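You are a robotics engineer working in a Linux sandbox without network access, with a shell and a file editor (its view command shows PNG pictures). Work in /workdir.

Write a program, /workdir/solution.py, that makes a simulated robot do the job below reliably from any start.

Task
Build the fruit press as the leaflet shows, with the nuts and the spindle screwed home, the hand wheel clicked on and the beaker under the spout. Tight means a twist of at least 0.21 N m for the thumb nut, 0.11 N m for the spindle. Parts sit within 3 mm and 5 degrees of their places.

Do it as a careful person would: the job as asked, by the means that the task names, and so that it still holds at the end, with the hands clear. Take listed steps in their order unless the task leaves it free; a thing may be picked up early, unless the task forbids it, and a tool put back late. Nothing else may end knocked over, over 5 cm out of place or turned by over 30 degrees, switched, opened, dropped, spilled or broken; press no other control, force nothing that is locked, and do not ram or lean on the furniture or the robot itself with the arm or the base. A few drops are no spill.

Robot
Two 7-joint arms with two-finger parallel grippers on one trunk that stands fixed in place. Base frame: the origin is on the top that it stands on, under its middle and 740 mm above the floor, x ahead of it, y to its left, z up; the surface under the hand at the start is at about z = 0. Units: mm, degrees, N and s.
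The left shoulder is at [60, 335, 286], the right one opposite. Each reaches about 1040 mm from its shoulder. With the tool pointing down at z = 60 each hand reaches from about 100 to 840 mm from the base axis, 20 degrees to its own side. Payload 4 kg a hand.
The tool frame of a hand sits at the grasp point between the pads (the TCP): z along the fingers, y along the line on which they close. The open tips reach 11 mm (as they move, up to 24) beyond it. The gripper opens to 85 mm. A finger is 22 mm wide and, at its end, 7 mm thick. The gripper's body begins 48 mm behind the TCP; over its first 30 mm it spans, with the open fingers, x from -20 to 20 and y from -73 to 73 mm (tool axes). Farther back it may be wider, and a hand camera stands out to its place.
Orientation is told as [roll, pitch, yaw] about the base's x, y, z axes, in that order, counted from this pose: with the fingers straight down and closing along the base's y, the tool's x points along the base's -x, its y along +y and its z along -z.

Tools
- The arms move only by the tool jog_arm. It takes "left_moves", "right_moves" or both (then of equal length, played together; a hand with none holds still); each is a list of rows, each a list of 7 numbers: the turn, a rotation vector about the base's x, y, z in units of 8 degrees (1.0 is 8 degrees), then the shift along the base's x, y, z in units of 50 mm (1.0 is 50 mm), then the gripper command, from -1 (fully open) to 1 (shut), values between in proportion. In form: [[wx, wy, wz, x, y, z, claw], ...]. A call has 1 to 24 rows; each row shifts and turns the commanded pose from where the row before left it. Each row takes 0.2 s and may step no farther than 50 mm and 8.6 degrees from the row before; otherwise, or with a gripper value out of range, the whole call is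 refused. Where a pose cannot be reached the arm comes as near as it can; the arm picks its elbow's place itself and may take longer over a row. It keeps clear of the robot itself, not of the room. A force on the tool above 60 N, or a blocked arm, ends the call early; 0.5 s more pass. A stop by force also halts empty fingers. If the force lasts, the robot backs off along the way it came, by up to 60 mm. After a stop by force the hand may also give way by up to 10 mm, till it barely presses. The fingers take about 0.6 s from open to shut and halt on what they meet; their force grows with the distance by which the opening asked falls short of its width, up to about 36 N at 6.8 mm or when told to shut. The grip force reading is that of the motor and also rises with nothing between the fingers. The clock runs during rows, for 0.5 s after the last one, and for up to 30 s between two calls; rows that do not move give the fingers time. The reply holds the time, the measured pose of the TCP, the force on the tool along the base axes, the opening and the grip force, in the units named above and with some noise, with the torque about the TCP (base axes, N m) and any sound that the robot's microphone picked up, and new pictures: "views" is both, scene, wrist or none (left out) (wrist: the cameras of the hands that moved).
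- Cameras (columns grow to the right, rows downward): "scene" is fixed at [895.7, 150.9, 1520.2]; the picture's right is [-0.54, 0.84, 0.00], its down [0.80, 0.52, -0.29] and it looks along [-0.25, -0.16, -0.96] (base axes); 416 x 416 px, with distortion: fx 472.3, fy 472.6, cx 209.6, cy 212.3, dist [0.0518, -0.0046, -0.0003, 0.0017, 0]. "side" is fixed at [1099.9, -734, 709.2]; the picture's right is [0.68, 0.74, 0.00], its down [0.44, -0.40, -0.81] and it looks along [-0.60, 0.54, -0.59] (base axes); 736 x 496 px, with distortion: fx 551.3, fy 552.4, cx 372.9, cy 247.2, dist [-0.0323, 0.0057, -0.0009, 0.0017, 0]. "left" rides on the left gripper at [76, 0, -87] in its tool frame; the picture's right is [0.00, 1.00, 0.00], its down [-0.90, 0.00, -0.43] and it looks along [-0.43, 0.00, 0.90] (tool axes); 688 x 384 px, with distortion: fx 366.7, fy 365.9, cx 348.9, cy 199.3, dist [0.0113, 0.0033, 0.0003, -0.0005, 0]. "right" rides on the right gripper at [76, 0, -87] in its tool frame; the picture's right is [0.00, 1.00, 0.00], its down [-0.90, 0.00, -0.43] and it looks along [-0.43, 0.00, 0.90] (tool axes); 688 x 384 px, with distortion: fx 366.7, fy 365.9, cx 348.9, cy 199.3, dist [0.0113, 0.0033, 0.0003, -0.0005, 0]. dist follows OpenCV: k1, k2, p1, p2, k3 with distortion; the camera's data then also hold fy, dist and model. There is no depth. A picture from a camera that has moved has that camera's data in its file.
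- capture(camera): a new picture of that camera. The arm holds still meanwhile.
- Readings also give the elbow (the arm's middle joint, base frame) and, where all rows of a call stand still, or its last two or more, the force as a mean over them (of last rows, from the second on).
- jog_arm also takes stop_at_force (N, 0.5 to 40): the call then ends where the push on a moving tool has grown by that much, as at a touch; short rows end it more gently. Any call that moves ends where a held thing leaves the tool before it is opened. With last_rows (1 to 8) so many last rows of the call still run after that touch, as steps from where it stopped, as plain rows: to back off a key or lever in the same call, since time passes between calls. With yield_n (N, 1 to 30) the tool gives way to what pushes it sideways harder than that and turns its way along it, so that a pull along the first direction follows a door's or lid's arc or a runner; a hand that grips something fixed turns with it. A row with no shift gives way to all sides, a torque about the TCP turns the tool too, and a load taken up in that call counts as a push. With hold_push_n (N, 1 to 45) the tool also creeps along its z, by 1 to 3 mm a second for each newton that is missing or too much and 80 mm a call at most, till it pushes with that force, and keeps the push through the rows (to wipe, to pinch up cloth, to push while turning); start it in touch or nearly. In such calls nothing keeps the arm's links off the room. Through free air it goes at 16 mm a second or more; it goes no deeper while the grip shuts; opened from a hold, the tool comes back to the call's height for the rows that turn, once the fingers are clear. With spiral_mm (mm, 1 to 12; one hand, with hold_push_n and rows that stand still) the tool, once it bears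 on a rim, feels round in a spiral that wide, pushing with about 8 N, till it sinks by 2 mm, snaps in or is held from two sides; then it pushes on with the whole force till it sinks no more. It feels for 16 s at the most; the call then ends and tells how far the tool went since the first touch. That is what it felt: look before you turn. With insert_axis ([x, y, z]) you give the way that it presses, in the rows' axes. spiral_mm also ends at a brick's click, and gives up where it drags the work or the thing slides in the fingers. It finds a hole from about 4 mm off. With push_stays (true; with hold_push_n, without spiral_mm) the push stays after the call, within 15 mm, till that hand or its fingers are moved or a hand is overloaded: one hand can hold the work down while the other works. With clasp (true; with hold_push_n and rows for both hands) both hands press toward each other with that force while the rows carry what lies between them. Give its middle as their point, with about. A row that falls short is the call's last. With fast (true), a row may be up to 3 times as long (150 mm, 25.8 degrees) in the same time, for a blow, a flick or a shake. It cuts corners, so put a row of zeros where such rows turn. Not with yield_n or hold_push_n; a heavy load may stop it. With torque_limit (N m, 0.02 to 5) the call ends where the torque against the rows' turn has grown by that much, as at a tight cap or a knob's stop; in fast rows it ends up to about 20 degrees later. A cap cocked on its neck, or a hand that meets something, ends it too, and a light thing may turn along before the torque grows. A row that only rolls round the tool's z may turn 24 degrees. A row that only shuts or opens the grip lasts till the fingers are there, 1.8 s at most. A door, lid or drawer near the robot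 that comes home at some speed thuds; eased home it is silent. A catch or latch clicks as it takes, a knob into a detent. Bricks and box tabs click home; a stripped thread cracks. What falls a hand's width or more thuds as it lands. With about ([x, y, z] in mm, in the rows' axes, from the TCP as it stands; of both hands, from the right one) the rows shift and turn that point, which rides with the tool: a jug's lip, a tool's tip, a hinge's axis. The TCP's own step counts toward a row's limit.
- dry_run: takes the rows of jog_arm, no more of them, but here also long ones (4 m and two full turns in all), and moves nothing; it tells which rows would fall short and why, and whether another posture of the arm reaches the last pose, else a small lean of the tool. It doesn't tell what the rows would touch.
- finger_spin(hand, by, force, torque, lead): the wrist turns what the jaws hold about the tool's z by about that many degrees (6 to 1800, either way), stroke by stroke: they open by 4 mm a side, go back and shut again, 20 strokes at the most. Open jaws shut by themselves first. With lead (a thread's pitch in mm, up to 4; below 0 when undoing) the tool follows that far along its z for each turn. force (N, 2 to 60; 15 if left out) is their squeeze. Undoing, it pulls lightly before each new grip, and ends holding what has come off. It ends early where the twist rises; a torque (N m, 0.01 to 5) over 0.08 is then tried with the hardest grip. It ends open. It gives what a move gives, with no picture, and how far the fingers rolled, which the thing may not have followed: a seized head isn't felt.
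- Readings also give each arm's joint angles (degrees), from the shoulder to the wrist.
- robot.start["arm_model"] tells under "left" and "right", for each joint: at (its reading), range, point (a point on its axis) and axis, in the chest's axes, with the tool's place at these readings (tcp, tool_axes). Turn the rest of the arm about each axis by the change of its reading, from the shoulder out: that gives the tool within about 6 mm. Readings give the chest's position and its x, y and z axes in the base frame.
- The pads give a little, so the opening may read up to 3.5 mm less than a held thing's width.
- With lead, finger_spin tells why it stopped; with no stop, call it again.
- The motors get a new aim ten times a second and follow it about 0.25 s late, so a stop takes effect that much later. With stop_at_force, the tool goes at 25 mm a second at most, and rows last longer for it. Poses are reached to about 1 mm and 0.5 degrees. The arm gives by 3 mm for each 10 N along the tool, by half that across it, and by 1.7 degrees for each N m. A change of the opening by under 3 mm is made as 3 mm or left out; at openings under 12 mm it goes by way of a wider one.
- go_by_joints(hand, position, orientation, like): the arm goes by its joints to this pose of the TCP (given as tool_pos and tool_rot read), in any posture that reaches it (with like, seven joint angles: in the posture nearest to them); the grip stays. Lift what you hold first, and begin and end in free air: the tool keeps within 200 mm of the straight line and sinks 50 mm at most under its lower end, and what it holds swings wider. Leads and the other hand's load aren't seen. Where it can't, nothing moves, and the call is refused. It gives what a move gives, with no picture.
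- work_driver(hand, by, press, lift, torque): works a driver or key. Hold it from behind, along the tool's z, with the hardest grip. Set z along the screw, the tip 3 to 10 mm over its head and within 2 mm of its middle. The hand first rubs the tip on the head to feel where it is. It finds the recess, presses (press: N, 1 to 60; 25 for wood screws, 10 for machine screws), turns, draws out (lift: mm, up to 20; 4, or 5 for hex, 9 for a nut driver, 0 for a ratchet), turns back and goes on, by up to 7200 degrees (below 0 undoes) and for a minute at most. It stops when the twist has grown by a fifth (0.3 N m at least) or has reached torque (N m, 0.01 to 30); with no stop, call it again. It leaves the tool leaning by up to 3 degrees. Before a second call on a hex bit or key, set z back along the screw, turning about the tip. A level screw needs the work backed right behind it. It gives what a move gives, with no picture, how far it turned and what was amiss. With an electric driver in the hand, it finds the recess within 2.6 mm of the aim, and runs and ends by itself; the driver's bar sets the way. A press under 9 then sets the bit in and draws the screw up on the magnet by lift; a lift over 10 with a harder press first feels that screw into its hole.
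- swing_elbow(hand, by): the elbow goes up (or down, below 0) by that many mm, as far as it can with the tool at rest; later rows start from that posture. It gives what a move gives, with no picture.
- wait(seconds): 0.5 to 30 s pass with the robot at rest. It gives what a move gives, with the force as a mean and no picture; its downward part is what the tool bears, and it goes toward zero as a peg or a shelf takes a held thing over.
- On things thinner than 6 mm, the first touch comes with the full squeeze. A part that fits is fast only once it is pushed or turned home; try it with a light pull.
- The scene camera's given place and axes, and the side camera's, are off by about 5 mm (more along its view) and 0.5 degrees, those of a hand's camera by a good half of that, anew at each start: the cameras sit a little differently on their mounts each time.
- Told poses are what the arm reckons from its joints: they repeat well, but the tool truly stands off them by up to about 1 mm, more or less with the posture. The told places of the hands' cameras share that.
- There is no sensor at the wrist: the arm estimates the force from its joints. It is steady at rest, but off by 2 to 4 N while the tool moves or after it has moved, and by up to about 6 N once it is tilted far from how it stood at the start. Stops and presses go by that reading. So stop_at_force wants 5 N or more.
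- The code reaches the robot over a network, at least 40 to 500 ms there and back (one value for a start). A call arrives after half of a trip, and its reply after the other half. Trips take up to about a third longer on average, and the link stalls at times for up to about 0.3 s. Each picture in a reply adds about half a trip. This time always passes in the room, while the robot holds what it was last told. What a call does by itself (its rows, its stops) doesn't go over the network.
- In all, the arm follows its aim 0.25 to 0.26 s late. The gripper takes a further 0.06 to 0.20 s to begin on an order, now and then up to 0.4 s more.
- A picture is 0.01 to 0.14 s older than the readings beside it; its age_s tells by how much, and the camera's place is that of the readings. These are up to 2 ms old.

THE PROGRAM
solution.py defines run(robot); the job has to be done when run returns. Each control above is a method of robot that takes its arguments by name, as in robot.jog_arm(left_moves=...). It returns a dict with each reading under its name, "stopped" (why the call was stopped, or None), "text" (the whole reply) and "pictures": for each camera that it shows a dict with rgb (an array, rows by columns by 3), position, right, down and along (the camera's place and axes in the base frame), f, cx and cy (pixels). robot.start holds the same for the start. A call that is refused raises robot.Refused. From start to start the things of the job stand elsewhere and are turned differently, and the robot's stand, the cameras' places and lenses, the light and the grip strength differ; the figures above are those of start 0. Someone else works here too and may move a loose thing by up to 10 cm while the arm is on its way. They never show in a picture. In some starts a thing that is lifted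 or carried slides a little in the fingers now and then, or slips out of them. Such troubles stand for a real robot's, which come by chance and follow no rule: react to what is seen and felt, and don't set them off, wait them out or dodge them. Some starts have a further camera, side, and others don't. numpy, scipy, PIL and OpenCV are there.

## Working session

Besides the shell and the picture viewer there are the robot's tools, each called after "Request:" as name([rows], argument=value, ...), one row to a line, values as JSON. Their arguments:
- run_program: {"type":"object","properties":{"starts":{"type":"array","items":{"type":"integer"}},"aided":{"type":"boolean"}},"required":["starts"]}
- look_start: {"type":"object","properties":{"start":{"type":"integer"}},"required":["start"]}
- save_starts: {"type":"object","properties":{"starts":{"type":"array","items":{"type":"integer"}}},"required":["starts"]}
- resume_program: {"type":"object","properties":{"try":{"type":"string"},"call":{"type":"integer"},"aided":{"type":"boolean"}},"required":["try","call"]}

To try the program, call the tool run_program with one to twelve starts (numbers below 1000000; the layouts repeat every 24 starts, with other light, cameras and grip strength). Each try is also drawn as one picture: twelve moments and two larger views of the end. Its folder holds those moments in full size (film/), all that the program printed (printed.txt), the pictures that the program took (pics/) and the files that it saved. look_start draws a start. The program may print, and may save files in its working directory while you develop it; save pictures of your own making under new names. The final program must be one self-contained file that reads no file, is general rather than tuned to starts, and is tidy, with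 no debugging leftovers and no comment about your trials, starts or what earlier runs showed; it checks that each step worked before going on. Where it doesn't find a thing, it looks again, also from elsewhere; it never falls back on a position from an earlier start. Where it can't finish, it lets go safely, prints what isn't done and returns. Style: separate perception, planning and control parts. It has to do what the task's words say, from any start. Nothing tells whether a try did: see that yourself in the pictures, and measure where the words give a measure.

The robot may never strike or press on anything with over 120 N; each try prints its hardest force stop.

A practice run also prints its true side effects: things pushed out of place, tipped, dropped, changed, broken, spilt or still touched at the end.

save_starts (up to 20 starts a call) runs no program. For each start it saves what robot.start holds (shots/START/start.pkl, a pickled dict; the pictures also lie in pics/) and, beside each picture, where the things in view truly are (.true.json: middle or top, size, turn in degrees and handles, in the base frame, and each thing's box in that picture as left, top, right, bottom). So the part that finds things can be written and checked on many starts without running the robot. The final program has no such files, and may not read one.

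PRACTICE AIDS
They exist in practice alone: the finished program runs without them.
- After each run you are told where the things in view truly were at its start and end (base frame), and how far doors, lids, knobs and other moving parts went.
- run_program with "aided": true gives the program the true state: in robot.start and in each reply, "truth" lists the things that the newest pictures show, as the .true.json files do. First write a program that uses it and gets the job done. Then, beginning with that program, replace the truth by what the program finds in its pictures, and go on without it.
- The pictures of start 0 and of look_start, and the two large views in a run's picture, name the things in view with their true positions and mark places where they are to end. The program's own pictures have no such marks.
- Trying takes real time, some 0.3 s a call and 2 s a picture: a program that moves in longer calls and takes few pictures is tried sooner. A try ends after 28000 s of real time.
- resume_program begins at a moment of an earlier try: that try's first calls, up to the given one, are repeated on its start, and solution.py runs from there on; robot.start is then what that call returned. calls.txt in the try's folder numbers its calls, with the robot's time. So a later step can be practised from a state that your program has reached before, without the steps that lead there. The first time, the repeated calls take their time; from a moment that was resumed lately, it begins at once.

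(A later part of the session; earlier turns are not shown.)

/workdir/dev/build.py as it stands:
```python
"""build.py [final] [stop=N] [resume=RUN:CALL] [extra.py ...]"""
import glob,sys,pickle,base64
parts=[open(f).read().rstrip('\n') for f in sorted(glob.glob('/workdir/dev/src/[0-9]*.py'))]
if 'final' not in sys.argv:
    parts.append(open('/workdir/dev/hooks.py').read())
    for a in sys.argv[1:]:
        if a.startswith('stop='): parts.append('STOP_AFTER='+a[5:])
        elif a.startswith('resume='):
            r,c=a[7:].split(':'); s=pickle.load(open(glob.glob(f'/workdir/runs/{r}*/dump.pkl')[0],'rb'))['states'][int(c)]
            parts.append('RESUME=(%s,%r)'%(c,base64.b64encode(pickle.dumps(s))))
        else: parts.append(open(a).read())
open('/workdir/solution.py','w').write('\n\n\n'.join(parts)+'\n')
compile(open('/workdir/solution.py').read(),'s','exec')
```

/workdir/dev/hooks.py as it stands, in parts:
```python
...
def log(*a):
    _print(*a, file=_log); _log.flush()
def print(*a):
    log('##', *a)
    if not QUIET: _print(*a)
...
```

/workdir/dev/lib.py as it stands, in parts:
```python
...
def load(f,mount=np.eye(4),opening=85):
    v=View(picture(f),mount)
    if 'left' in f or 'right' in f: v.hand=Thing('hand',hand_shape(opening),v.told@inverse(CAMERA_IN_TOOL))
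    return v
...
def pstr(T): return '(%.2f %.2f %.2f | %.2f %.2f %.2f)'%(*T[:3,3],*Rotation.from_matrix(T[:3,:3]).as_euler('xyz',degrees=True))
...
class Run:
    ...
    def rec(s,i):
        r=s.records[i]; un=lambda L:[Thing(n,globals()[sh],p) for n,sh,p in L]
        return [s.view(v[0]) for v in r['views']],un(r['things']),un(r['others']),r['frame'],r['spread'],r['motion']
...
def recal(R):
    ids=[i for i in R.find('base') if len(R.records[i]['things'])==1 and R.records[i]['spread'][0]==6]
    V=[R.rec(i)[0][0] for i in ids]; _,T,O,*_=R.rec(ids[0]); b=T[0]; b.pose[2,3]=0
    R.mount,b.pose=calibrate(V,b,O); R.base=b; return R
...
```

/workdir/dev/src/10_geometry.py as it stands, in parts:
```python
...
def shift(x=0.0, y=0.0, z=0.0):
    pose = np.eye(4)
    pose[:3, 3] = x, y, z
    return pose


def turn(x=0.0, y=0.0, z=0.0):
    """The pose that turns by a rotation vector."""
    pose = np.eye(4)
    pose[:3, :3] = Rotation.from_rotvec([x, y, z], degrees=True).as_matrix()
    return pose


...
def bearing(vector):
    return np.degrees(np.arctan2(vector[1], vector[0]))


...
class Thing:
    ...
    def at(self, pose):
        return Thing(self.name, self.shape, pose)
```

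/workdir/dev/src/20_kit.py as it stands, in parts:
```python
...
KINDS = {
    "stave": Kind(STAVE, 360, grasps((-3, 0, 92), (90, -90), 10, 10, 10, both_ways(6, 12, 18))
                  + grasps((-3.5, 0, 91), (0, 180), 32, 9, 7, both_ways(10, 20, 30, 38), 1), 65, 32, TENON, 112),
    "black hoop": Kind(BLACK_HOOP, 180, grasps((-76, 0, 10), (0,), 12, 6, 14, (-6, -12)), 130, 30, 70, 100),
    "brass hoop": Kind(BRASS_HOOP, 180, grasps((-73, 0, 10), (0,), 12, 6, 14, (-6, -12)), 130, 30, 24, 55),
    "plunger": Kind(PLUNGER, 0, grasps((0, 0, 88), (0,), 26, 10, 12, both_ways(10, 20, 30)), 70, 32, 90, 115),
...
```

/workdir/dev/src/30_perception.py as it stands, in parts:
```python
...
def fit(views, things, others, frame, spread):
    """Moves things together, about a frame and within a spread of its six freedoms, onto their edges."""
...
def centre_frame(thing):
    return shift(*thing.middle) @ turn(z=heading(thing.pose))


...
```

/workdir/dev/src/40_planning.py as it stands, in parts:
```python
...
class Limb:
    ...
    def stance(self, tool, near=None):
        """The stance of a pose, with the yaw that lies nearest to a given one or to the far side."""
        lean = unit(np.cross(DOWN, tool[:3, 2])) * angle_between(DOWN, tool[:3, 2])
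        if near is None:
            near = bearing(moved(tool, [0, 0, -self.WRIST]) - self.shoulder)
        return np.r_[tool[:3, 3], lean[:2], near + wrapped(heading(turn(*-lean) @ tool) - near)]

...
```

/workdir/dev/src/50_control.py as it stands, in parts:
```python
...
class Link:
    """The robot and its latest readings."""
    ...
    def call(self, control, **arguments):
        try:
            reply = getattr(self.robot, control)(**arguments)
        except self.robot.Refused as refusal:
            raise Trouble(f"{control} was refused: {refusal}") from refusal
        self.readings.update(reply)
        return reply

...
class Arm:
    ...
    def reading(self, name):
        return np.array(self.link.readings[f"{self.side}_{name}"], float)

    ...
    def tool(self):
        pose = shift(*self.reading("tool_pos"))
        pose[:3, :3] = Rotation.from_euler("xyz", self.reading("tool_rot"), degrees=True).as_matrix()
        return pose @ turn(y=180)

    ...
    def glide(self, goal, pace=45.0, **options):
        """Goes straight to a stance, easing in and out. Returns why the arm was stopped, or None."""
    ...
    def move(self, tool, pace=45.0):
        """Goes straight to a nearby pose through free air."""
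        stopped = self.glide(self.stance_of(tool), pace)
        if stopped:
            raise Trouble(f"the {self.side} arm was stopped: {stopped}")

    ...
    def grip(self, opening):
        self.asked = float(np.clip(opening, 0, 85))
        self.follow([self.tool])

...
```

```bash
cd /workdir/dev; cat > lx.sh <<'EOF'
grep -v "cam in\|^      T \[" $(ls -d /workdir/runs/$1*)/log.txt | sed -e 's/| *[a-z]* joints allow a turn[^]]*\]//' | grep -v '^ *$' | awk '/^[0-9]+ t/{printf "\n%s",$0; next}{printf "%s",$0}' | tr -d "'" | sed 's/, /,/g; s/   */ /g; s/the twist at the wrist rose to the torque asked for/TWIST/g' | cut -c1-${2:-260}
EOF
chmod +x lx.sh; ./lx.sh 011
```

```text
1 t1298 l jog12 {hold_push_n: 30} p[557.1,240.6,288.9] r[-0.4,-1.9,150.7] F[-5.9,1.2,29.3] w57.4 j7=12 | heard: snap TQ [0.09,0.24,0.12] 35.7
2 t1299 l jog4 p[557.1,240.6,288.8] r[-0.4,-1.9,150.7] F[-5.8,1.1,29.3] w57.4 j7=12 TQ [0.1,0.28,0.11] 36.0
3 t1301 l jog1 p[557.0,240.7,288.9] r[-0.4,-1.9,150.8] F[2.5,1.3,2.8] w75.6 j7=12 TQ [0.1,0.3,-0.02] 0.1
4 t1303 l jog7 p[557.4,241.7,342.1] r[0.2,-2.6,150.7] F[1.6,0.9,-1.8] w75.6 j7=13 TQ [0.12,0.25,-0.19] 0.1
5 t1304 l jog1 {views: wrist} p[557.6,241.8,341.8] r[0.2,-2.6,150.7] F[1.5,1.2,-1.7] w75.6 j7=13 TQ [0.08,0.24,-0.19] 0.0 TRUTH [([559.0,140.0,247.0],51.0),([555.0,344.0,247.0],59.0)]
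6 t1305 l jog6 p[558.7,139.2,365.0] r[-0.2,-0.2,179.8] F[1.4,1.8,0.7] w45.0 j7=-24 TQ [0.03,0.21,-0.13] 0.0
7 t1307 l jog4 p[558.8,140.6,285.3] r[-0.1,0.0,-179.7] F[0.8,-0.8,1.3] w45.0 j7=-25 TQ [0.41,-0.03,-0.04] 0.1
8 t1308 l jog4 p[559.4,139.4,265.4] r[-0.1,0.0,179.8] F[2.5,0.2,-0.8] w45.0 j7=-25 TQ [0.23,0.22,-0.06] 0.1
9 t1309 l jog1 {views: wrist} p[559.4,139.5,265.4] r[-0.1,0.1,179.8] F[2.4,0.3,-0.8] w45.0 j7=-25 TQ [0.23,0.21,-0.06] 0.1 TRUTH [([559.0,140.0,247.0],51.0),([555.0,344.0,247.0],59.0)]
10 t1321 l fin0 {hand: left,by: 90,lead: 1.25,torque: 0.3} p[559.4,139.8,265.2] r[0.0,0.1,170.2] F[2.1,0.4,-0.1] w44.3 j7=-16 TWIST | fingers rolled: 2.0 | strokes: 2 | stopped: TWIST TQ [0.25,0.33,-0.27] 0.1
11 t1322 l jog1 {views: wrist} p[559.5,139.8,265.2] r[0.0,0.1,170.2] F[2.0,0.4,-0.1] w44.3 j7=-16 TQ [0.25,0.32,-0.26] 0.1 TRUTH [([559.0,140.0,247.0],51.0),([555.0,344.0,247.0],59.0)]
12 t1335 l fin0 {hand: left,by: 90,lead: 1.25,torque: 0.3} p[559.6,139.6,265.2] r[0.0,0.0,147.8] F[2.0,0.1,0.8] w44.3 j7=4 TWIST | fingers rolled: 21.0 | strokes: 2 | stopped: TWIST TQ [0.21,0.24,0.01] 0.0
13 t1336 l jog1 {views: wrist} p[559.6,139.6,265.1] r[0.0,0.0,147.8] F[2.1,0.1,0.9] w44.3 j7=4 TQ [0.21,0.26,0.01] 0.1 TRUTH [([559.0,140.0,247.0],51.0),([555.0,344.0,247.0],59.0)]
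14 t1349 l fin0 {hand: left,by: 90,lead: 1.25,torque: 0.45} p[559.3,139.2,265.2] r[0.1,0.0,125.7] F[2.5,0.5,0.3] w44.3 j7=24 TWIST | fingers rolled: 22.0 | strokes: 2 | stopped: TWIST TQ [0.15,0.34,-0.26] 0.1
15 t1350 l jog1 {views: wrist} p[559.3,139.2,265.2] r[0.1,0.0,125.7] F[2.6,0.7,0.4] w44.3 j7=24 TQ [0.14,0.35,-0.26] 0.0 TRUTH [([559.0,140.0,247.0],50.0),([555.0,344.0,247.0],59.0)]
16 t1363 l fin0 {hand: left,by: 90,lead: 1.25,torque: 0.45} p[559.1,139.1,265.0] r[0.1,0.0,102.0] F[2.2,2.2,1.2] w44.3 j7=46 TWIST | fingers rolled: 22.0 | strokes: 2 | stopped: TWIST TQ [0.04,0.3,-0.29] 0.1
17 t1364 l jog1 {views: wrist} p[559.1,139.1,264.9] r[0.1,0.0,102.0] F[2.1,2.3,1.3] w44.3 j7=46 TQ [0.03,0.28,-0.29] 0.1 TRUTH [([559.0,140.0,247.0],50.0),([555.0,344.0,247.0],59.0)]
18 t1373 l fin0 {hand: left,by: 90,lead: 1.25,torque: 0.7} p[558.8,139.6,264.9] r[-0.1,0.1,12.0] F[2.1,1.4,1.5] w44.3 j7=129 | fingers rolled: 90.0 | strokes: 2 TQ [0.02,0.29,-0.1] 0.1
19 t1374 l jog1 {views: wrist} p[558.8,139.6,264.9] r[-0.1,0.1,12.0] F[2.1,1.5,1.6] w44.3 j7=129 TQ [0.01,0.29,-0.1] 0.0 TRUTH [([559.0,140.0,247.0],49.0),([555.0,344.0,247.0],59.0)]
20 t1388 l fin0 {hand: left,by: 90,lead: 1.25,torque: 1.2} p[559.3,139.6,264.4] r[-0.1,0.1,-17.5] F[3.1,0.9,0.7] w44.3 j7=156 | fingers rolled: 90.0 | strokes: 2 TQ [0.15,0.28,-0.2] 0.1
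21 t1389 l jog1 {views: wrist} p[559.3,139.6,264.5] r[-0.1,0.1,-17.5] F[3.1,0.9,0.8] w44.3 j7=156 TQ [0.16,0.28,-0.2] 0.1 TRUTH [([559.0,140.0,247.0],48.0),([555.0,344.0,247.0],59.0)]
22 t1390 l jog1 p[559.3,139.6,264.5] r[-0.1,0.1,-17.5] F[3.0,0.9,0.7] w44.3 j7=156 TQ [0.15,0.27,-0.2] 0.1
23 t1392 l jog9 p[559.0,139.8,365.6] r[-0.1,0.1,-17.5] F[2.1,2.0,-0.3] w44.3 j7=160 TQ [-0.03,0.36,-0.2] 0.1
24 t1397 l jog20 p[555.1,294.1,365.3] r[-0.1,-0.1,132.7] F[2.1,0.0,0.3] w44.3 j7=38 TQ [0.27,0.22,-0.05] 0.0
25 t1399 l jog7 p[554.9,342.6,366.0] r[0.3,0.0,179.9] F[1.2,-0.4,-1.0] w44.3 j7=0 TQ [0.28,0.21,-0.13] 0.1
26 t1400 l jog4 p[554.7,343.5,284.2] r[-0.2,-0.1,179.8] F[2.2,1.3,1.3] w44.3 j7=-0 TQ [-0.05,0.26,-0.1] 0.1
27 t1402 l jog4 p[554.5,343.7,265.0] r[-0.2,-0.1,179.8] F[3.2,0.5,0.9] w44.3 j7=-0 TQ [0.11,0.51,-0.04] 0.0
28 t1402 l jog1 {views: wrist} p[554.6,343.7,265.5] r[-0.2,0.0,179.8] F[3.2,0.5,0.8] w44.3 j7=-0 TQ [0.12,0.51,-0.03] 0.2 TRUTH [([559.0,140.0,247.0],48.0),([555.0,344.0,247.0],59.0)]
29 t1408 l fin0 {hand: left,by: -30,force: 40} p[554.9,343.9,266.0] r[0.2,-0.2,-149.8] F[1.8,3.1,0.7] w44.0 j7=-28 | fingers rolled: -30.0 | strokes: 1 TQ [-0.23,0.24,0.04] 0.1
30 t1409 l jog1 {views: wrist} p[554.9,343.9,266.0] r[0.2,-0.2,-149.8] F[1.8,3.0,0.7] w44.0 j7=-28 TQ [-0.22,0.24,0.04] 0.0 TRUTH [([559.0,140.0,247.0],48.0),([555.0,344.0,247.0],87.0)]
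31 t1414 l fin0 {hand: left,by: -30,force: 40} p[554.9,343.9,266.1] r[0.1,-0.1,-119.8] F[1.7,1.5,0.9] w44.0 j7=-55 | fingers rolled: -30.0 | strokes: 1 TQ [0.03,0.28,-0.08] 0.0
32 t1415 l jog1 {views: wrist} p[554.9,343.9,266.1] r[0.1,-0.1,-119.8] F[1.8,1.5,0.8] w44.0 j7=-55 TQ [0.03,0.29,-0.09] 0.1 TRUTH [([559.0,140.0,247.0],48.0),([555.0,344.0,247.0],117.0)]
33 t1421 l fin0 {hand: left,by: -30,force: 40} p[554.9,343.8,266.2] r[0.2,-0.1,-89.8] F[1.0,1.5,2.6] w44.0 j7=-82 | fingers rolled: -30.0 | strokes: 1 TQ [0.04,0.05,0.0] 0.1
34 t1422 l jog1 {views: wrist} p[554.9,343.8,266.2] r[0.2,-0.1,-89.8] F[1.0,1.7,2.6] w44.0 j7=-82 TQ [0.01,0.04,0.0] 0.1 TRUTH [([559.0,140.0,247.0],48.0),([555.0,344.0,247.0],147.0)]
35 t1436 l fin0 {hand: left,by: 300,lead: 1.25,torque: 0.1} p[554.9,343.9,265.9] r[0.3,-0.2,-161.7] F[2.5,0.3,2.3] w44.0 j7=-16 TWIST | fingers rolled: 73.0 | strokes: 3 | stopped: TWIST TQ [0.19,0.38,-0.16] 0.1
36 t1437 l jog1 {views: wrist} p[554.9,343.9,265.9] r[0.3,-0.2,-161.7] F[2.5,0.3,2.3] w44.0 j7=-16 TQ [0.18,0.37,-0.16] 0.0 TRUTH [([559.0,140.0,247.0],48.0),([555.0,344.0,247.0],75.0)]
37 t1449 l fin0 {hand: left,by: 300,lead: 1.25,torque: 0.15} p[554.9,343.9,265.9] r[0.3,-0.2,-169.1] F[2.1,1.4,2.1] w44.0 j7=-10 TWIST | fingers rolled: 2.0 | strokes: 2 | stopped: TWIST TQ [0.2,0.28,-0.12] 0.0
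38 t1449 l jog1 {views: wrist} p[554.9,343.9,265.9] r[0.3,-0.2,-169.1] F[2.2,1.3,2.2] w44.0 j7=-10 TQ [0.22,0.29,-0.12] 0.1 TRUTH [([559.0,140.0,247.0],48.0),([555.0,344.0,247.0],66.0)]
39 t1461 l fin0 {hand: left,by: 300,lead: 1.25,torque: 0.21} p[555.1,344.0,265.8] r[0.1,-0.2,-177.2] F[1.6,0.7,2.0] w44.0 j7=-2 TWIST | fingers rolled: 1.0 | strokes: 2 | stopped: TWIST TQ [0.25,0.18,-0.21] 0.0
40 t1462 l jog1 {views: wrist} p[555.1,344.0,265.8] r[0.1,-0.2,-177.2] F[1.5,0.7,1.9] w44.0 j7=-2 TQ [0.25,0.18,-0.21] 0.0 TRUTH [([559.0,140.0,247.0],48.0),([555.0,344.0,247.0],59.0)]
41 t1474 l fin0 {hand: left,by: 300,lead: 1.25,torque: 0.3} p[555.3,343.9,265.8] r[0.0,-0.2,-179.4] F[1.0,1.9,1.1] w44.0 j7=-0 TWIST | fingers rolled: 1.0 | strokes: 2 | stopped: TWIST TQ [0.02,0.03,-0.12] 0.1
42 t1474 l jog1 {views: wrist} p[555.3,343.8,265.8] r[0.0,-0.2,-179.4] F[0.9,1.9,1.0] w44.0 j7=-0 TQ [0.03,0.02,-0.12] 0.0 TRUTH [([559.0,140.0,247.0],48.0),([555.0,344.0,247.0],57.0)]
43 t1486 l fin0 {hand: left,by: 300,lead: 1.25,torque: 0.45} p[555.2,343.8,265.8] r[0.0,-0.3,172.8] F[1.5,1.4,-0.3] w44.3 j7=7 TWIST | fingers rolled: 1.0 | strokes: 2 | stopped: TWIST TQ [-0.08,0.25,-0.04] 0.0
44 t1487 l jog1 {views: wrist} p[555.2,343.8,265.8] r[0.0,-0.3,172.8] F[1.5,1.4,-0.4] w44.3 j7=7 TQ [-0.09,0.24,-0.04] 0.1 TRUTH [([559.0,140.0,247.0],48.0),([555.0,344.0,247.0],54.0)]
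45 t1488 l jog1 p[555.2,343.8,265.8] r[0.0,-0.3,172.8] F[1.4,1.3,-0.4] w44.3 j7=7 TQ [-0.07,0.23,-0.04] 0.0
46 t1490 l jog9 p[554.6,342.6,365.4] r[0.0,-0.2,172.8] F[2.5,0.1,-1.2] w44.3 j7=7 TQ [0.24,0.3,-0.2] 0.0
```

```bash
cd /workdir/dev; cat > ex6.py <<'EOF'
def run(robot):
    link = Link(robot); arm = Arm(link, 'left'); arm.asked = 0
    def row(z=0, wz=0, claw=1, n=3, **k):
        return link.call('jog_arm', left_moves=[[0, 0, wz / 8, 0, 0, z / 50, claw]] + [[0, 0, 0, 0, 0, 0, claw]] * n, **k)
    def tr():
        r = row(0, 0, 1 - 2 * arm.asked / 85, 0, views='wrist')
        log('   TRUTH', [(t['name'][:3], t['centre'], t.get('yaw')) for t in r.get('truth', []) if 'spin' in t['name'] or 'wheel' in t['name']])
    def rey(): arm.yaw = bearing(arm.tool[:3, 3] - arm.limb.shoulder) - arm.reading('joint angles')[6]
    arm.move(shift(z=60) @ arm.tool, 6); tr()
    arm.glide(np.r_[620, 590, 340, 0, 0, 20]); arm.glide(np.r_[658, 598, 45, 0, 0, 20]); arm.glide(np.r_[658, 598, 27, 0, 0, 20], 3, stop_at_force=6)
    arm.grip(75); arm.glide(np.r_[620, 590, 360, 0, 0, 20]); arm.asked = 44
    st = np.r_[556.4, 241.3, 360, 0, 0, 0]
    arm.glide(st); st[2] = 295; arm.glide(st); st[2] = 266; arm.glide(st, 5); tr()
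    link.call('finger_spin', hand='left', by=-90, force=40, lead=-1.5); tr()
    for tq in (0.1, 0.11, 0.17, 0.25, 0.35, 0.5):
        link.call('finger_spin', hand='left', by=150, lead=1.5, torque=tq); tr()
    for tq in (0.8, 1.5):
        link.call('finger_spin', hand='left', by=60, lead=1.5, torque=tq); tr()
    log('undo'); rey()
    arm.grip(0)
    for i in range(16): row(0, 4, n=2)
    arm.grip(44); tr()
    arm.grip(0)
    for i in range(20): row(0, -4, n=2)
    arm.grip(44); tr()
    rey(); st[2] = 365; st[5] = arm.stance[5]; arm.glide(st, 15)
_call2 = Link.call
def _hook2(self, control, **kw):
    r = _call2(self, control, **kw)
    log('      TQ', r.get('left_wrist_torque'), r.get('left_grasp_force'))
    return r
Link.call = _hook2
EOF
python3 build.py ex6.py
```

```text
(no output)
```

Request:
resume_program(try="007_start3", call=457, aided=true)

```text
start 3: the program ran to its end; ended at 1490 s after 72 calls; force stops 0; side effects: none; picture: runs/012_start3/film.png
truly, at the start (base frame, mm): fruit press base middle [586.0, 242.0, 123.0], turned 91.0 degrees; stave middle [726.0, -104.0, 57.0], turned -95.0 degrees; stave middle [730.0, -52.0, 57.0], turned -95.0 degrees; stave middle [735.0, 0.0, 57.0], turned -95.0 degrees; stave middle [739.0, 52.0, 57.0], turned -95.0 degrees; stave middle [670.0, -99.0, 57.0], turned -95.0 degrees; stave middle [674.0, -47.0, 57.0], turned -95.0 degrees; stave middle [679.0, 5.0, 57.0], turned -95.0 degrees; stave middle [683.0, 57.0, 57.0], turned -95.0 degrees; black hoop middle [495.0, 447.0, 8.0], turned 89.0 degrees; brass hoop middle [481.0, 41.0, 8.0], turned 90.0 degrees; plunger middle [429.0, -110.0, 51.0], turned 103.0 degrees; cross beam middle [749.0, 542.0, 10.0], turned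 87.0 degrees; juice beaker middle [737.0, 355.0, 24.0], turned 88.0 degrees; thumb nut middle [674.0, 433.0, 12.0], turned 106.0 degrees; thumb nut middle [630.0, 485.0, 12.0], turned 93.0 degrees
truly, at the end (base frame, mm): fruit press base middle [587.0, 242.0, 123.0], turned 91.0 degrees; stave middle [558.0, 191.0, 127.0], turned -179.0 degrees; stave middle [556.0, 293.0, 127.0], turned 1.0 degrees; stave middle [608.0, 243.0, 127.0], turned -89.0 degrees; stave middle [522.0, 205.0, 127.0], turned 136.0 degrees; stave middle [506.0, 241.0, 127.0], turned 91.0 degrees; stave middle [592.0, 278.0, 127.0], turned -44.0 degrees; stave middle [594.0, 206.0, 127.0], turned -134.0 degrees; stave middle [520.0, 278.0, 127.0], turned 46.0 degrees; black hoop middle [557.0, 242.0, 118.0], turned 92.0 degrees; brass hoop middle [557.0, 242.0, 162.0], turned 92.0 degrees; plunger middle [555.0, 243.0, 141.0], turned 133.0 degrees; cross beam middle [556.0, 241.0, 225.0], turned 91.0 degrees; juice beaker middle [737.0, 355.0, 24.0], turned 88.0 degrees; thumb nut middle [559.0, 140.0, 247.0], turned 51.0 degrees; thumb nut middle [555.0, 344.0, 247.0], turned 59.0 degrees
```

```bash
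cd /workdir/dev; ./lx.sh 012 | sed 's/{hand: left,/{/; s/| stopped: TWIST//; s/ l jog1 {views: wrist}.*TRUTH/ TRUTH/'
```

```text
1 t1297 l jog10 p[557.8,240.9,347.3] r[-0.1,-2.7,150.5] F[1.8,0.4,-0.9] w57.4 j7=13 TQ [0.23,0.31,-0.07] 35.7
2 t1298 TRUTH [(spi,[556.0,241.0,234.0],29.0)]
3 t1301 l jog10 p[619.6,590.3,339.4] r[0.3,-0.1,-159.8] F[2.0,1.6,0.0] w57.4 j7=4 TQ [0.0,0.31,-0.16] 35.3
4 t1303 l jog9 p[659.3,597.7,45.3] r[-0.1,0.1,-159.9] F[1.5,-1.3,0.4] w57.4 j7=2 TQ [0.44,0.19,-0.09] 36.0
5 t1305 l jog7 {stop_at_force: 6} p[657.7,598.0,28.1] r[-0.1,0.1,-160.4] F[2.1,1.0,2.3] w57.4 j7=3 TQ [0.24,0.3,-0.13] 35.7
6 t1306 l jog1 p[657.6,598.1,27.1] r[-0.1,0.1,-160.4] F[2.6,1.2,0.3] w75.6 j7=3 TQ [0.29,0.32,-0.09] 0.1
7 t1309 l jog10 p[619.8,589.3,360.5] r[-0.1,-0.2,-159.9] F[2.1,-0.4,0.9] w75.6 j7=4 TQ [0.34,0.16,-0.08] 0.1
8 t1312 l jog10 p[556.5,241.0,359.4] r[-0.1,0.2,-179.7] F[3.3,3.1,-0.2] w43.7 j7=-14 TQ [-0.18,0.48,-0.14] 0.1
9 t1313 l jog4 p[556.9,242.1,295.1] r[-0.1,0.0,179.8] F[2.6,1.0,1.9] w43.7 j7=-14 TQ [0.19,0.31,-0.1] 0.0
10 t1315 l jog6 p[556.4,241.7,265.8] r[0.4,-0.1,179.8] F[1.8,1.0,1.8] w43.7 j7=-14 TQ [0.03,0.23,-0.16] 0.1
11 t1316 TRUTH []
12 t1331 l fin0 {by: -90,force: 40,lead: -1.5} p[556.3,240.7,266.4] r[0.1,-0.3,-91.4] F[1.6,-0.7,0.1] w41.5 j7=-93 | fingers rolled: -90.0 | strokes: 3 TQ [0.21,0.1,-0.11] 0.1
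13 t1333 TRUTH []
14 t1347 l fin0 {by: 150,lead: 1.5,torque: 0.1} p[556.0,240.9,265.9] r[0.2,0.0,-171.9] F[2.6,2.3,1.0] w41.5 j7=-20 TWIST | fingers rolled: 70.0 | strokes: 3  TQ [-0.27,0.31,-0.07] 0.2
15 t1348 TRUTH []
16 t1360 l fin0 {by: 150,lead: 1.5,torque: 0.11} p[556.2,241.1,265.7] r[0.1,0.0,-173.3] F[2.1,1.7,-0.4] w41.5 j7=-18 TWIST | fingers rolled: 1.0 | strokes: 2  TQ [0.04,0.31,-0.04] 0.0
17 t1361 TRUTH []
18 t1373 l fin0 {by: 150,lead: 1.5,torque: 0.17} p[556.3,241.1,265.7] r[0.0,0.0,-178.0] F[1.9,0.9,2.3] w41.5 j7=-14 TWIST | fingers rolled: 2.0 | strokes: 2  TQ [0.13,0.23,-0.11] 0.0
19 t1374 TRUTH []
20 t1386 l fin0 {by: 150,lead: 1.5,torque: 0.25} p[556.4,241.1,265.6] r[0.0,0.0,171.2] F[2.7,-0.2,0.2] w41.9 j7=-4 TWIST | fingers rolled: 2.0 | strokes: 2  TQ [0.37,0.28,-0.07] 0.0
21 t1388 TRUTH []
22 t1399 l fin0 {by: 150,lead: 1.5,torque: 0.35} p[556.6,241.0,265.6] r[-0.1,0.0,165.2] F[3.3,0.7,-1.0] w41.9 j7=1 TWIST | fingers rolled: 2.0 | strokes: 2  TQ [0.14,0.45,-0.09] 0.0
23 t1401 TRUTH []
24 t1416 l fin0 {by: 150,lead: 1.5,torque: 0.5} p[556.4,241.0,266.1] r[0.0,0.0,146.5] F[2.4,1.1,-0.1] w41.9 j7=18 TWIST | fingers rolled: 47.0 | strokes: 2  TQ [-0.05,0.27,-0.09] 0.0
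25 t1418 TRUTH []
26 t1426 l fin0 {by: 60,lead: 1.5,torque: 0.8} p[556.4,241.4,266.1] r[0.0,0.0,86.8] F[2.0,0.8,1.8] w41.9 j7=73 | fingers rolled: 60.0 | strokes: 1 TQ [0.14,0.26,-0.07] 0.1
27 t1427 TRUTH []
28 t1434 l fin0 {by: 60,lead: 1.5,torque: 1.5} p[555.8,240.6,265.4] r[0.0,-0.1,26.3] F[2.0,1.3,-0.3] w41.9 j7=127 | fingers rolled: 60.0 | strokes: 1 TQ [0.22,0.25,-0.16] 0.1
29 t1435 TRUTH []undo
30 t1436 l jog1 p[555.8,240.7,265.4] r[0.0,-0.1,26.3] F[1.9,1.4,0.2] w27.9 j7=127 TQ [0.21,0.24,-0.17] 35.7
31 t1438 l jog3 p[555.8,240.7,265.4] r[0.0,-0.1,30.1] F[1.7,1.3,-0.6] w27.9 j7=124 TQ [0.16,0.16,-0.27] 35.8
32 t1439 l jog3 p[555.8,240.6,265.4] r[0.0,-0.1,34.3] F[2.1,1.9,-0.9] w27.9 j7=120 TQ [-0.02,0.24,-0.16] 36.1
33 t1440 l jog3 p[555.8,240.6,265.5] r[0.0,-0.1,38.2] F[2.8,1.3,-0.6] w27.9 j7=117 TQ [0.01,0.31,-0.18] 35.6
34 t1441 l jog3 p[555.9,240.6,265.5] r[0.0,-0.1,42.2] F[2.1,0.8,0.1] w27.9 j7=113 TQ [0.15,0.18,-0.07] 35.7
35 t1443 l jog3 p[556.0,240.5,265.6] r[0.0,-0.1,46.3] F[0.8,2.1,0.1] w27.9 j7=110 TQ [-0.03,-0.09,-0.12] 36.0
36 t1444 l jog3 p[556.0,240.5,265.6] r[0.0,-0.1,50.5] F[0.8,1.8,0.3] w27.9 j7=106 TQ [0.12,0.09,-0.04] 35.6
37 t1445 l jog3 p[556.1,240.5,265.6] r[0.0,-0.1,54.4] F[2.0,2.4,1.9] w27.9 j7=102 TQ [-0.03,0.19,-0.1] 36.0
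38 t1446 l jog3 p[556.1,240.4,265.7] r[0.0,-0.1,58.2] F[2.4,-0.1,3.2] w27.9 j7=99 TQ [0.27,0.18,-0.18] 35.5
39 t1448 l jog3 p[556.2,240.4,265.7] r[0.0,-0.2,62.6] F[3.9,0.9,1.8] w27.9 j7=95 TQ [0.09,0.4,-0.22] 35.9
40 t1449 l jog3 p[556.2,240.4,265.7] r[0.0,-0.2,66.6] F[2.4,0.9,1.5] w27.9 j7=91 TQ [0.12,0.26,-0.24] 36.2
41 t1450 l jog3 p[556.2,240.4,265.7] r[0.0,-0.2,70.5] F[1.6,1.0,1.7] w27.9 j7=88 TQ [0.13,0.12,-0.23] 36.1
42 t1451 l jog3 p[556.3,240.4,265.8] r[0.0,-0.2,74.3] F[2.5,2.3,2.6] w27.9 j7=84 TQ [0.0,0.32,-0.13] 35.4
43 t1453 l jog3 p[556.3,240.4,265.8] r[0.0,-0.2,78.3] F[1.0,2.5,1.5] w27.9 j7=81 TQ [-0.06,0.18,0.06] 36.4
44 t1454 l jog3 p[556.4,240.3,265.8] r[0.0,-0.2,82.5] F[2.6,2.8,1.2] w27.9 j7=77 TQ [-0.13,0.41,0.05] 35.9
45 t1455 l jog3 p[556.4,240.3,265.8] r[0.0,-0.2,86.5] F[2.8,1.2,0.9] w27.9 j7=74 TQ [0.15,0.4,-0.06] 35.7
46 t1456 l jog3 p[556.5,240.3,265.8] r[0.0,-0.2,90.4] F[2.8,1.4,0.4] w27.9 j7=70 TQ [0.26,0.4,-0.09] 36.2
47 t1458 l jog1 p[555.6,240.8,265.9] r[0.0,-0.2,90.4] F[3.1,0.5,0.0] w44.0 j7=70 TQ [0.31,0.41,-0.02] 0.0
48 t1458 TRUTH []
49 t1460 l jog1 p[556.4,240.8,266.0] r[-0.1,-0.2,90.4] F[2.7,0.7,0.1] w27.9 j7=70 TQ [0.3,0.32,-0.04] 35.3
50 t1462 l jog3 p[556.4,240.8,265.9] r[-0.1,-0.2,86.7] F[1.9,-0.1,0.8] w27.9 j7=73 TQ [0.4,0.27,0.07] 35.1
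51 t1463 l jog3 p[556.4,240.8,265.9] r[-0.1,-0.2,82.8] F[3.1,1.1,1.2] w27.9 j7=77 TQ [0.23,0.43,-0.11] 34.8
52 t1464 l jog3 p[556.4,240.8,265.9] r[-0.1,-0.2,78.8] F[1.4,0.2,0.0] w27.9 j7=80 TQ [0.24,0.14,-0.14] 35.8
53 t1465 l jog3 p[556.4,240.8,265.9] r[-0.1,-0.2,74.7] F[2.3,0.1,-0.7] w27.9 j7=84 TQ [0.17,0.21,-0.17] 35.9
54 t1467 l jog3 p[556.3,240.8,265.8] r[-0.1,-0.2,70.4] F[2.6,0.9,0.9] w27.9 j7=88 TQ [0.17,0.33,-0.02] 35.9
55 t1468 l jog3 p[556.3,240.8,265.8] r[-0.1,-0.2,66.5] F[2.3,1.0,0.3] w27.9 j7=92 TQ [0.24,0.28,-0.14] 35.6
56 t1469 l jog3 p[556.3,240.8,265.8] r[-0.1,-0.1,62.8] F[1.3,1.0,0.8] w27.9 j7=95 TQ [0.19,0.13,-0.19] 35.2
57 t1470 l jog3 p[556.3,240.8,265.8] r[-0.1,-0.1,58.7] F[1.1,0.8,1.0] w27.9 j7=99 TQ [0.08,0.2,-0.24] 35.8
58 t1472 l jog3 p[556.3,240.8,265.8] r[-0.1,-0.1,54.7] F[1.6,2.1,0.3] w27.9 j7=102 TQ [-0.09,0.14,-0.22] 35.6
59 t1473 l jog3 p[556.3,240.9,265.7] r[-0.1,-0.1,50.5] F[1.4,0.8,0.3] w27.9 j7=106 TQ [0.22,0.17,-0.12] 35.4
60 t1474 l jog3 p[556.3,240.9,265.7] r[-0.1,-0.1,46.8] F[2.1,0.3,0.9] w27.9 j7=109 TQ [0.3,0.37,-0.07] 35.9
61 t1475 l jog3 p[556.3,240.9,265.7] r[-0.1,-0.1,42.7] F[1.1,-0.1,1.2] w27.9 j7=113 TQ [0.35,0.11,-0.03] 35.3
62 t1476 l jog3 p[556.3,240.9,265.7] r[-0.1,-0.1,38.6] F[0.5,0.4,1.4] w27.9 j7=117 TQ [0.17,0.03,0.01] 35.5
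63 t1478 l jog3 p[556.2,240.9,265.7] r[-0.1,-0.1,34.9] F[1.2,1.4,1.0] w27.9 j7=120 TQ [-0.06,0.18,0.05] 35.4
64 t1479 l jog3 p[556.2,240.9,265.6] r[-0.2,-0.1,31.1] F[2.3,1.4,-0.1] w27.9 j7=123 TQ [-0.03,0.41,0.12] 35.4
65 t1480 l jog3 p[556.2,241.0,265.6] r[-0.2,-0.1,26.7] F[2.8,1.7,0.7] w27.9 j7=127 TQ [-0.19,0.49,0.1] 35.3
66 t1481 l jog3 p[556.5,241.0,265.6] r[-0.1,-0.1,23.1] F[3.4,3.0,-0.7] w27.9 j7=130 TQ [0.04,0.29,0.11] 35.6
67 t1483 l jog3 p[555.6,240.7,265.6] r[0.0,-0.2,18.8] F[3.0,2.9,0.3] w27.6 j7=134 TQ [0.0,0.42,0.09] 34.3
68 t1484 l jog3 p[555.4,240.7,265.6] r[0.0,-0.1,15.1] F[1.8,2.7,0.6] w27.6 j7=137 TQ [-0.01,0.34,0.34] 34.7
69 t1485 l jog3 p[556.2,240.7,265.6] r[0.1,-0.1,11.5] F[1.5,1.2,0.1] w27.6 j7=141 TQ [0.13,0.21,0.52] 35.2
70 t1486 l jog1 p[556.1,240.7,265.5] r[0.1,-0.1,10.5] F[2.2,1.1,-0.1] w44.0 j7=142 TQ [0.19,0.26,0.02] 0.0
71 t1487 TRUTH []
72 t1490 l jog9 p[556.1,241.0,365.0] r[0.0,-0.1,10.5] F[2.2,0.0,-1.8] w44.0 j7=145 TQ [0.32,0.25,-0.11] 0.0
```

```bash
cd /workdir/runs; grep -ho "stopped in row.*" */log.txt | sed 's/row [0-9]*/row N/' | cut -c1-260 | sort | uniq -c | sort -rn | head; grep -h "^      |" */log.txt | sed 's/[-0-9.]\+/N/g' | cut -c1-220 | sort | uniq -c | sort -rn | head -12; python3 - <<'EOF'
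import json
d=json.load(open('/workdir/shots/3/pics/000_scene.true.json')); d=d if isinstance(d,list) else d.get('things',d)
for t in d: print(t)
EOF
ls /workdir/runs/012_start3 /workdir/runs/012_start3/pics | head -30; cat /workdir/runs/007_start3/calls.txt | head -5
```

```text
     22 stopped in row N (left hand): the force on the tool changed by as much as was asked; the commanded pose now lies on the row's line, as far along as the tool got
      3 stopped in row N (left hand): the held thing left the tool; the commanded pose is now the measured one
    891       | left joints allow a turn about the tool's z of: [N, N]
     18       | fingers rolled: N | strokes: N | stopped: the twist at the wrist rose to the torque asked for
     14       | fingers rolled: N | strokes: N
     12       | right joints allow a turn about the tool's z of: [N, N]
     11       | left joints allow a turn about the tool's z of: [N, N] | stopped in row N (left hand): the force on the tool changed by as much as was asked; the commanded pose now lies on the row's line, as far along as the too
      2       | left joints allow a turn about the tool's z of: [N, N] | heard: snap
      1       | left joints allow a turn about the tool's z of: [N, N] | stopped in row N (left hand): the held thing left the tool; the commanded pose is now the measured one
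{'name': 'fruit press base', 'centre': [586.0, 242.0, 123.0], 'size': [240.0, 217.0, 245.0], 'yaw': 91.0, 'tilt': 0, 'foot_top_z': [0.0, 245.0], 'box': [212, 163, 288, 256]}
{'name': 'stave', 'centre': [726.0, -104.0, 57.0], 'size': [32.0, 16.0, 102.0], 'yaw': -95.0, 'tilt': 0, 'foot_top_z': [6.0, 108.0], 'box': [161, 133, 168, 154]}
{'name': 'stave', 'centre': [730.0, -52.0, 57.0], 'size': [32.0, 16.0, 102.0], 'yaw': -95.0, 'tilt': 0, 'foot_top_z': [6.0, 108.0], 'box': [166, 147, 173, 167]}
{'name': 'stave', 'centre': [735.0, 0.0, 57.0], 'size': [32.0, 16.0, 102.0], 'yaw': -95.0, 'tilt': 0, 'foot_top_z': [6.0, 108.0], 'box': [171, 162, 178, 180]}
{'name': 'stave', 'centre': [739.0, 52.0, 57.0], 'size': [32.0, 16.0, 102.0], 'yaw': -95.0, 'tilt': 0, 'foot_top_z': [6.0, 108.0], 'box': [177, 175, 184, 194]}
{'name': 'stave', 'centre': [670.0, -99.0, 57.0], 'size': [32.0, 16.0, 102.0], 'yaw': -95.0, 'tilt': 0, 'foot_top_z': [6.0, 108.0], 'box': [177, 129, 183, 149]}
{'name': 'stave', 'centre': [674.0, -47.0, 57.0], 'size': [32.0, 16.0, 102.0], 'yaw': -95.0, 'tilt': 0, 'foot_top_z': [6.0, 108.0], 'box': [182, 142, 189, 162]}
{'name': 'stave', 'centre': [679.0, 5.0, 57.0], 'size': [32.0, 16.0, 102.0], 'yaw': -95.0, 'tilt': 0, 'foot_top_z': [6.0, 108.0], 'box': [187, 156, 194, 175]}
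{'name': 'stave', 'centre': [683.0, 57.0, 57.0], 'size': [32.0, 16.0, 102.0], 'yaw': -95.0, 'tilt': 0, 'foot_top_z': [6.0, 108.0], 'box': [192, 170, 199, 188]}
{'name': 'black hoop', 'centre': [495.0, 447.0, 8.0], 'size': [122.0, 164.0, 16.0], 'yaw': 89.0, 'tilt': 0, 'foot_top_z': [0.0, 16.0], 'box': [275, 244, 321, 282]}
{'name': 'brass hoop', 'centre': [481.0, 41.0, 8.0], 'size': [116.0, 158.0, 16.0], 'yaw': 90.0, 'tilt': 0, 'foot_top_z': [0.0, 16.0], 'box': [225, 141, 266, 173]}
{'name': 'plunger', 'centre': [429.0, -110.0, 51.0], 'size': [83.0, 83.0, 102.0], 'yaw': 103.0, 'tilt': 0, 'foot_top_z': [0.0, 102.0], 'box': [227, 99, 251, 128]}
{'name': 'cross beam', 'centre': [749.0, 542.0, 10.0], 'size': [234.0, 32.0, 20.0], 'yaw': 87.0, 'tilt': 0, 'foot_top_z': [0.0, 20.0], 'box': [223, 287, 264, 365]}
{'name': 'juice beaker', 'centre': [737.0, 355.0, 24.0], 'size': [47.0, 45.0, 48.0], 'yaw': 88.0, 'tilt': 0, 'foot_top_z': [0.0, 48.0], 'box': [213, 260, 227, 276]}
{'name': 'thumb nut', 'centre': [674.0, 433.0, 12.0], 'size': [30.0, 30.0, 24.0], 'yaw': 106.0, 'tilt': 0, 'foot_top_z': [0.0, 24.0], 'box': [243, 277, 253, 287]}
{'name': 'thumb nut', 'centre': [630.0, 485.0, 12.0], 'size': [30.0, 30.0, 24.0], 'yaw': 93.0, 'tilt': 0, 'foot_top_z': [0.0, 24.0], 'box': [263, 286, 272, 295]}
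/workdir/runs/012_start3:
calls.txt
film
film.png
log.txt
pics
printed.txt
solution.py

/workdir/runs/012_start3/pics:
512_left.json
512_left.png
521_left.json
521_left.png
523_left.json
523_left.png
525_left.json
525_left.png
527_left.json
527_left.png
530_left.json
530_left.png
532_left.json
532_left.png
534_left.json
534_left.png
536_left.json
536_left.png
538_left.json
538_left.png
1 1.4 s jog_arm
2 6.1 s jog_arm
3 7.7 s jog_arm
4 9.1 s jog_arm
5 13.8 s jog_arm
```

```bash
cd /workdir/runs; grep -n -B3 "held thing left" */log.txt | cut -c1-260 | grep -v "T \["; cd /workdir/dev; cat t15.py | head -40; ls /workdir/runs/006_start1/pics /workdir/runs/007_start21/pics | head -30
```

```text
007_start21/log.txt-687-248 t453 l jog1  p[377.7, 500.7, 24.3] r[-1.4, 6.2, 178.0] F[0.0, 4.0, 20.7] w34.4 j7=55 
007_start21/log.txt-688-      | left joints allow a turn about the tool's z of: [220.0, -280.0]
007_start21/log.txt-689-## grip black hoop 34.4
007_start21/log.txt:690:249 t454 l jog4  p[373.8, 496.7, 40.3] r[-0.6, 5.7, 178.0] F[0.0, -0.2, 1.6] w0.0 j7=54 stopped in row 4 (left hand): the held thing left the tool; the commanded pose is now the measured one
007_start21/log.txt:691:      | left joints allow a turn about the tool's z of: [210.0, -280.0] | stopped in row 4 (left hand): the held thing left the tool; the commanded pose is now the measured one
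--
007_start21/log.txt-706-    ~~~~~~~~^^^^^^^^^^^^^^^^^^^^^^^^^^^^^^^^^^
007_start21/log.txt-707-  File "solution.py", line 1030, in move
007_start21/log.txt-708-    raise Trouble(f"the {self.side} arm was stopped: {stopped}")
007_start21/log.txt:709:<run_path>.Trouble: the left arm was stopped: stopped in row 4 (left hand): the held thing left the tool; the commanded pose is now the measured one
from lib import *
R=recal(Run('007_start3')); ims=[]
for i,r in enumerate(R.records):
    if r['spread'][1]==0.3 and r['views'][0][0] in (118,170,249):
        V,T,O,fr,sp,mo=R.rec(i); dz=shift(z=1.7); O=[o.at(dz@o.pose) for o in O]
        for spread in ((.01,.3,1.5,.01,.01,.01),(4,.5,4,.5,8,1)):
            b=fit(V,T,O,fr,spread); o=Outline(V[0],[T[0].at(b.motion@T[0].pose)],O,4)
            ims.append(dots(o,3)[200:1152,900:1170])
cv2.imwrite('/workdir/tmp/a.png',hcat(ims))
/workdir/runs/006_start1/pics:
000_left.json
000_left.png
000_right.json
000_right.png
000_scene.json
000_scene.png
000_side.json
000_side.png
005_left.json
005_left.png
010_right.json
010_right.png
011_scene.json
011_scene.png
022_left.json
022_left.png

/workdir/runs/007_start21/pics:
000_left.json
000_left.png
000_right.json
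000_right.png
000_scene.json
000_scene.png
000_side.json
000_side.png
009_scene.json
009_scene.png
012_right.json
```

```bash
cd /workdir/dev; cat > t16.py <<'EOF'
from lib import *
rng=np.random.default_rng(1)
for rn in ('007_start3','007_start21'):
    R=recal(Run(rn))
    for i,r in enumerate(R.records):
        if r['views'][0][3] is None or r['views'][0][0]<25: continue
        V,T,O,fr,sp,mo=R.rec(i)
        if sp[0] not in (5,4,0.7): continue
        if T[0].name=='stave' and i%3: continue
        for t in T+O:
            if abs(t.pose[2,3])<4 and t.name!='spindle': t.pose[2,3]=0
            if t.name=='stave' and abs(t.pose[2,3]-6)<4: t.pose[2,3]=6
            if t.name=='spindle' and t.pose[2,3]<20: t.pose[2,3]=4.3
        per=KINDS[T[0].name].period if T[0].name in KINDS else 90
        sp=(5,5,0,0,0,(9 if 'hoop' in T[0].name else 4) if per else 0) if T[0].name!='stave' else (0.7,1.5,.3,.3,.3,1)
        t0=time.time(); f=fit(V,T,O,centre_frame(T[0]),sp); dt=time.time()-t0
        good=[t.at(f.motion@t.pose) for t in T]; bad=[]
        for k in range(5):
            a=rng.uniform(0,6.28); d=(25,35,50,70,100)[k]; M=shift(d*np.cos(a),d*np.sin(a))
            B=[t.at(M@t.pose) for t in good]; g=fit(V,B,O,centre_frame(B[0]),sp); bad.append('%.2f/%d'%(g.support,g.extent))
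        print(rn[4:],i,T[0].name,len(T),'%.2f/%d'%(f.support,f.extent),pstr(good[0].pose),'%.1fs'%dt,*bad)
EOF
python3 t16.py
```

```text
start3 54 rack 9 0.77/658 (703.43 -23.73 -0.00 | 0.00 0.00 -5.03) 0.5s 0.26/650 0.14/658 0.08/659 0.14/811 0.11/247
start3 59 rack 8 0.74/856 (703.93 -23.95 0.00 | 0.00 0.00 -5.04) 0.6s 0.74/856 0.30/855 0.11/636 0.15/486 0.03/865
start3 60 stave 1 0.63/82 (729.58 -52.27 5.98 | 0.03 -0.10 -4.97) 0.1s 0.18/95 0.15/81 0.18/60 0.06/94 0.15/22
start3 64 rack 7 0.77/768 (703.71 -23.91 0.00 | 0.00 0.00 -5.03) 0.6s 0.77/768 0.29/801 0.14/501 0.22/855 0.32/831
start3 69 rack 6 0.68/371 (704.19 -23.65 0.00 | 0.00 0.00 -5.02) 0.3s 0.38/445 0.42/299 0.19/350 0.18/325 0.06/388
start3 74 rack 5 0.76/551 (703.96 -23.43 0.00 | 0.00 0.00 -5.03) 0.4s 0.47/580 0.22/610 0.55/414 0.10/445 0.07/570
start3 75 stave 1 0.59/69 (673.69 -47.00 5.97 | -0.01 0.01 -4.99) 0.1s 0.09/82 0.01/92 0.02/81 0.00/58 0.00/125
start3 79 rack 4 0.75/561 (704.06 -23.77 0.00 | 0.00 0.00 -5.04) 0.4s 0.41/638 0.10/586 0.11/704 0.16/568 0.12/547
start3 84 rack 3 0.76/456 (703.95 -23.65 0.00 | 0.00 0.00 -5.04) 0.3s 0.42/391 0.20/383 0.09/388 0.36/552 0.13/224
start3 89 rack 2 0.82/645 (704.01 -23.76 0.00 | 0.00 0.00 -5.10) 0.4s 0.82/645 0.22/588 0.41/693 0.07/684 0.16/542
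start3 90 stave 1 0.75/91 (738.80 51.45 5.96 | 0.08 -0.04 -5.02) 0.1s 0.13/120 0.07/103 0.01/108 0.16/112 0.01/129
start3 94 rack 2 0.75/473 (704.63 -23.79 0.00 | 0.00 0.00 -5.18) 0.3s 0.75/473 0.46/435 0.18/424 0.08/312 0.12/581
start3 99 black hoop 1 0.68/138 (494.07 446.55 0.00 | 0.00 0.00 -0.59) 0.1s 0.68/138 0.09/113 0.04/200 0.01/137 0.06/89
start3 103 brass hoop 1 0.76/151 (479.23 40.46 0.00 | 0.00 0.00 0.64) 0.1s 0.75/151 0.09/149 0.04/214 0.06/125 0.02/33
start3 107 plunger 1 0.58/147 (428.34 -109.74 -0.00 | 0.00 0.00 -45.00) 0.1s 0.11/145 0.05/156 0.08/127 0.06/167 0.11/168
start3 111 beam 1 0.87/188 (748.13 540.68 0.00 | 0.00 0.00 177.03) 0.1s 0.16/228 0.67/176 0.15/216 0.17/153 0.22/158
start3 115 nut 1 0.69/67 (673.36 431.90 0.00 | 0.00 0.00 15.00) 0.0s 0.05/71 0.06/66 0.01/68 0.00/67 0.15/31
start3 119 nut 1 0.72/67 (628.97 484.03 0.00 | 0.00 0.00 15.00) 0.0s 0.04/62 0.05/66 0.01/65 0.00/1 0.05/78
start3 123 block 2 0.73/289 (531.53 598.21 0.00 | 0.00 0.00 72.67) 0.1s 0.17/284 0.14/270 0.08/210 0.01/202 0.00/314
start3 124 spindle 1 0.60/102 (531.40 598.19 4.30 | 0.00 0.00 27.69) 0.1s 0.08/101 0.07/100 0.02/104 0.01/100 0.00/7
start3 128 wheel 1 0.62/102 (658.77 598.45 0.00 | 0.00 0.00 37.30) 0.1s 0.12/102 0.03/105 0.04/107 0.01/103 0.00/76
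start3 132 beaker 1 0.85/99 (737.19 354.41 0.00 | 0.00 0.00 90.00) 0.0s 0.15/98 0.07/101 0.03/91 0.05/103 0.00/0
start21 56 rack 9 0.68/669 (673.47 -73.98 0.00 | 0.00 0.00 -3.00) 0.3s 0.25/631 0.08/683 0.47/591 0.18/690 0.09/493
start21 57 stave 1 0.40/64 (697.49 -153.22 5.99 | 0.01 -0.15 -2.76) 0.1s 0.11/47 0.12/89 0.09/82 0.04/37 0.01/11
start21 61 rack 8 0.71/868 (673.69 -74.14 0.00 | 0.00 0.00 -3.01) 0.4s 0.36/852 0.30/862 0.53/840 0.20/454 0.14/232
start21 66 rack 7 0.71/916 (673.40 -74.20 0.00 | 0.00 0.00 -3.00) 0.4s 0.14/933 0.11/816 0.49/843 0.16/705 0.07/464
start21 71 rack 6 0.74/674 (673.75 -74.20 0.00 | 0.00 0.00 -2.96) 0.3s 0.41/620 0.05/729 0.25/615 0.25/581 0.09/527
start21 72 stave 1 0.40/60 (702.91 -50.06 5.97 | 0.01 -0.01 -2.99) 0.1s 0.26/37 0.03/73 0.00/65 0.00/85 0.01/125
start21 76 rack 5 0.71/561 (673.72 -73.93 0.00 | 0.00 0.00 -3.00) 0.3s 0.68/557 0.22/598 0.49/440 0.12/347 0.08/713
start21 81 rack 4 0.69/646 (674.00 -74.23 0.00 | 0.00 0.00 -2.82) 0.3s 0.28/593 0.28/621 0.33/493 0.11/721 0.09/387
start21 86 rack 3 0.72/541 (673.99 -74.38 0.00 | 0.00 0.00 -2.91) 0.2s 0.72/541 0.25/576 0.48/584 0.08/481 0.18/411
start21 87 stave 1 0.57/78 (647.26 -47.09 5.97 | 0.06 0.02 -2.76) 0.1s 0.14/67 0.21/91 0.03/69 0.17/73 0.14/70
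start21 91 rack 2 0.66/466 (673.85 -74.37 0.00 | 0.00 0.00 -2.83) 0.2s 0.34/483 0.20/525 0.18/447 0.21/373 0.14/510
start21 96 black hoop 1 0.65/138 (453.62 496.14 0.00 | 0.00 0.00 7.73) 0.0s 0.65/138 0.03/184 0.03/97 0.05/100 0.00/16
```

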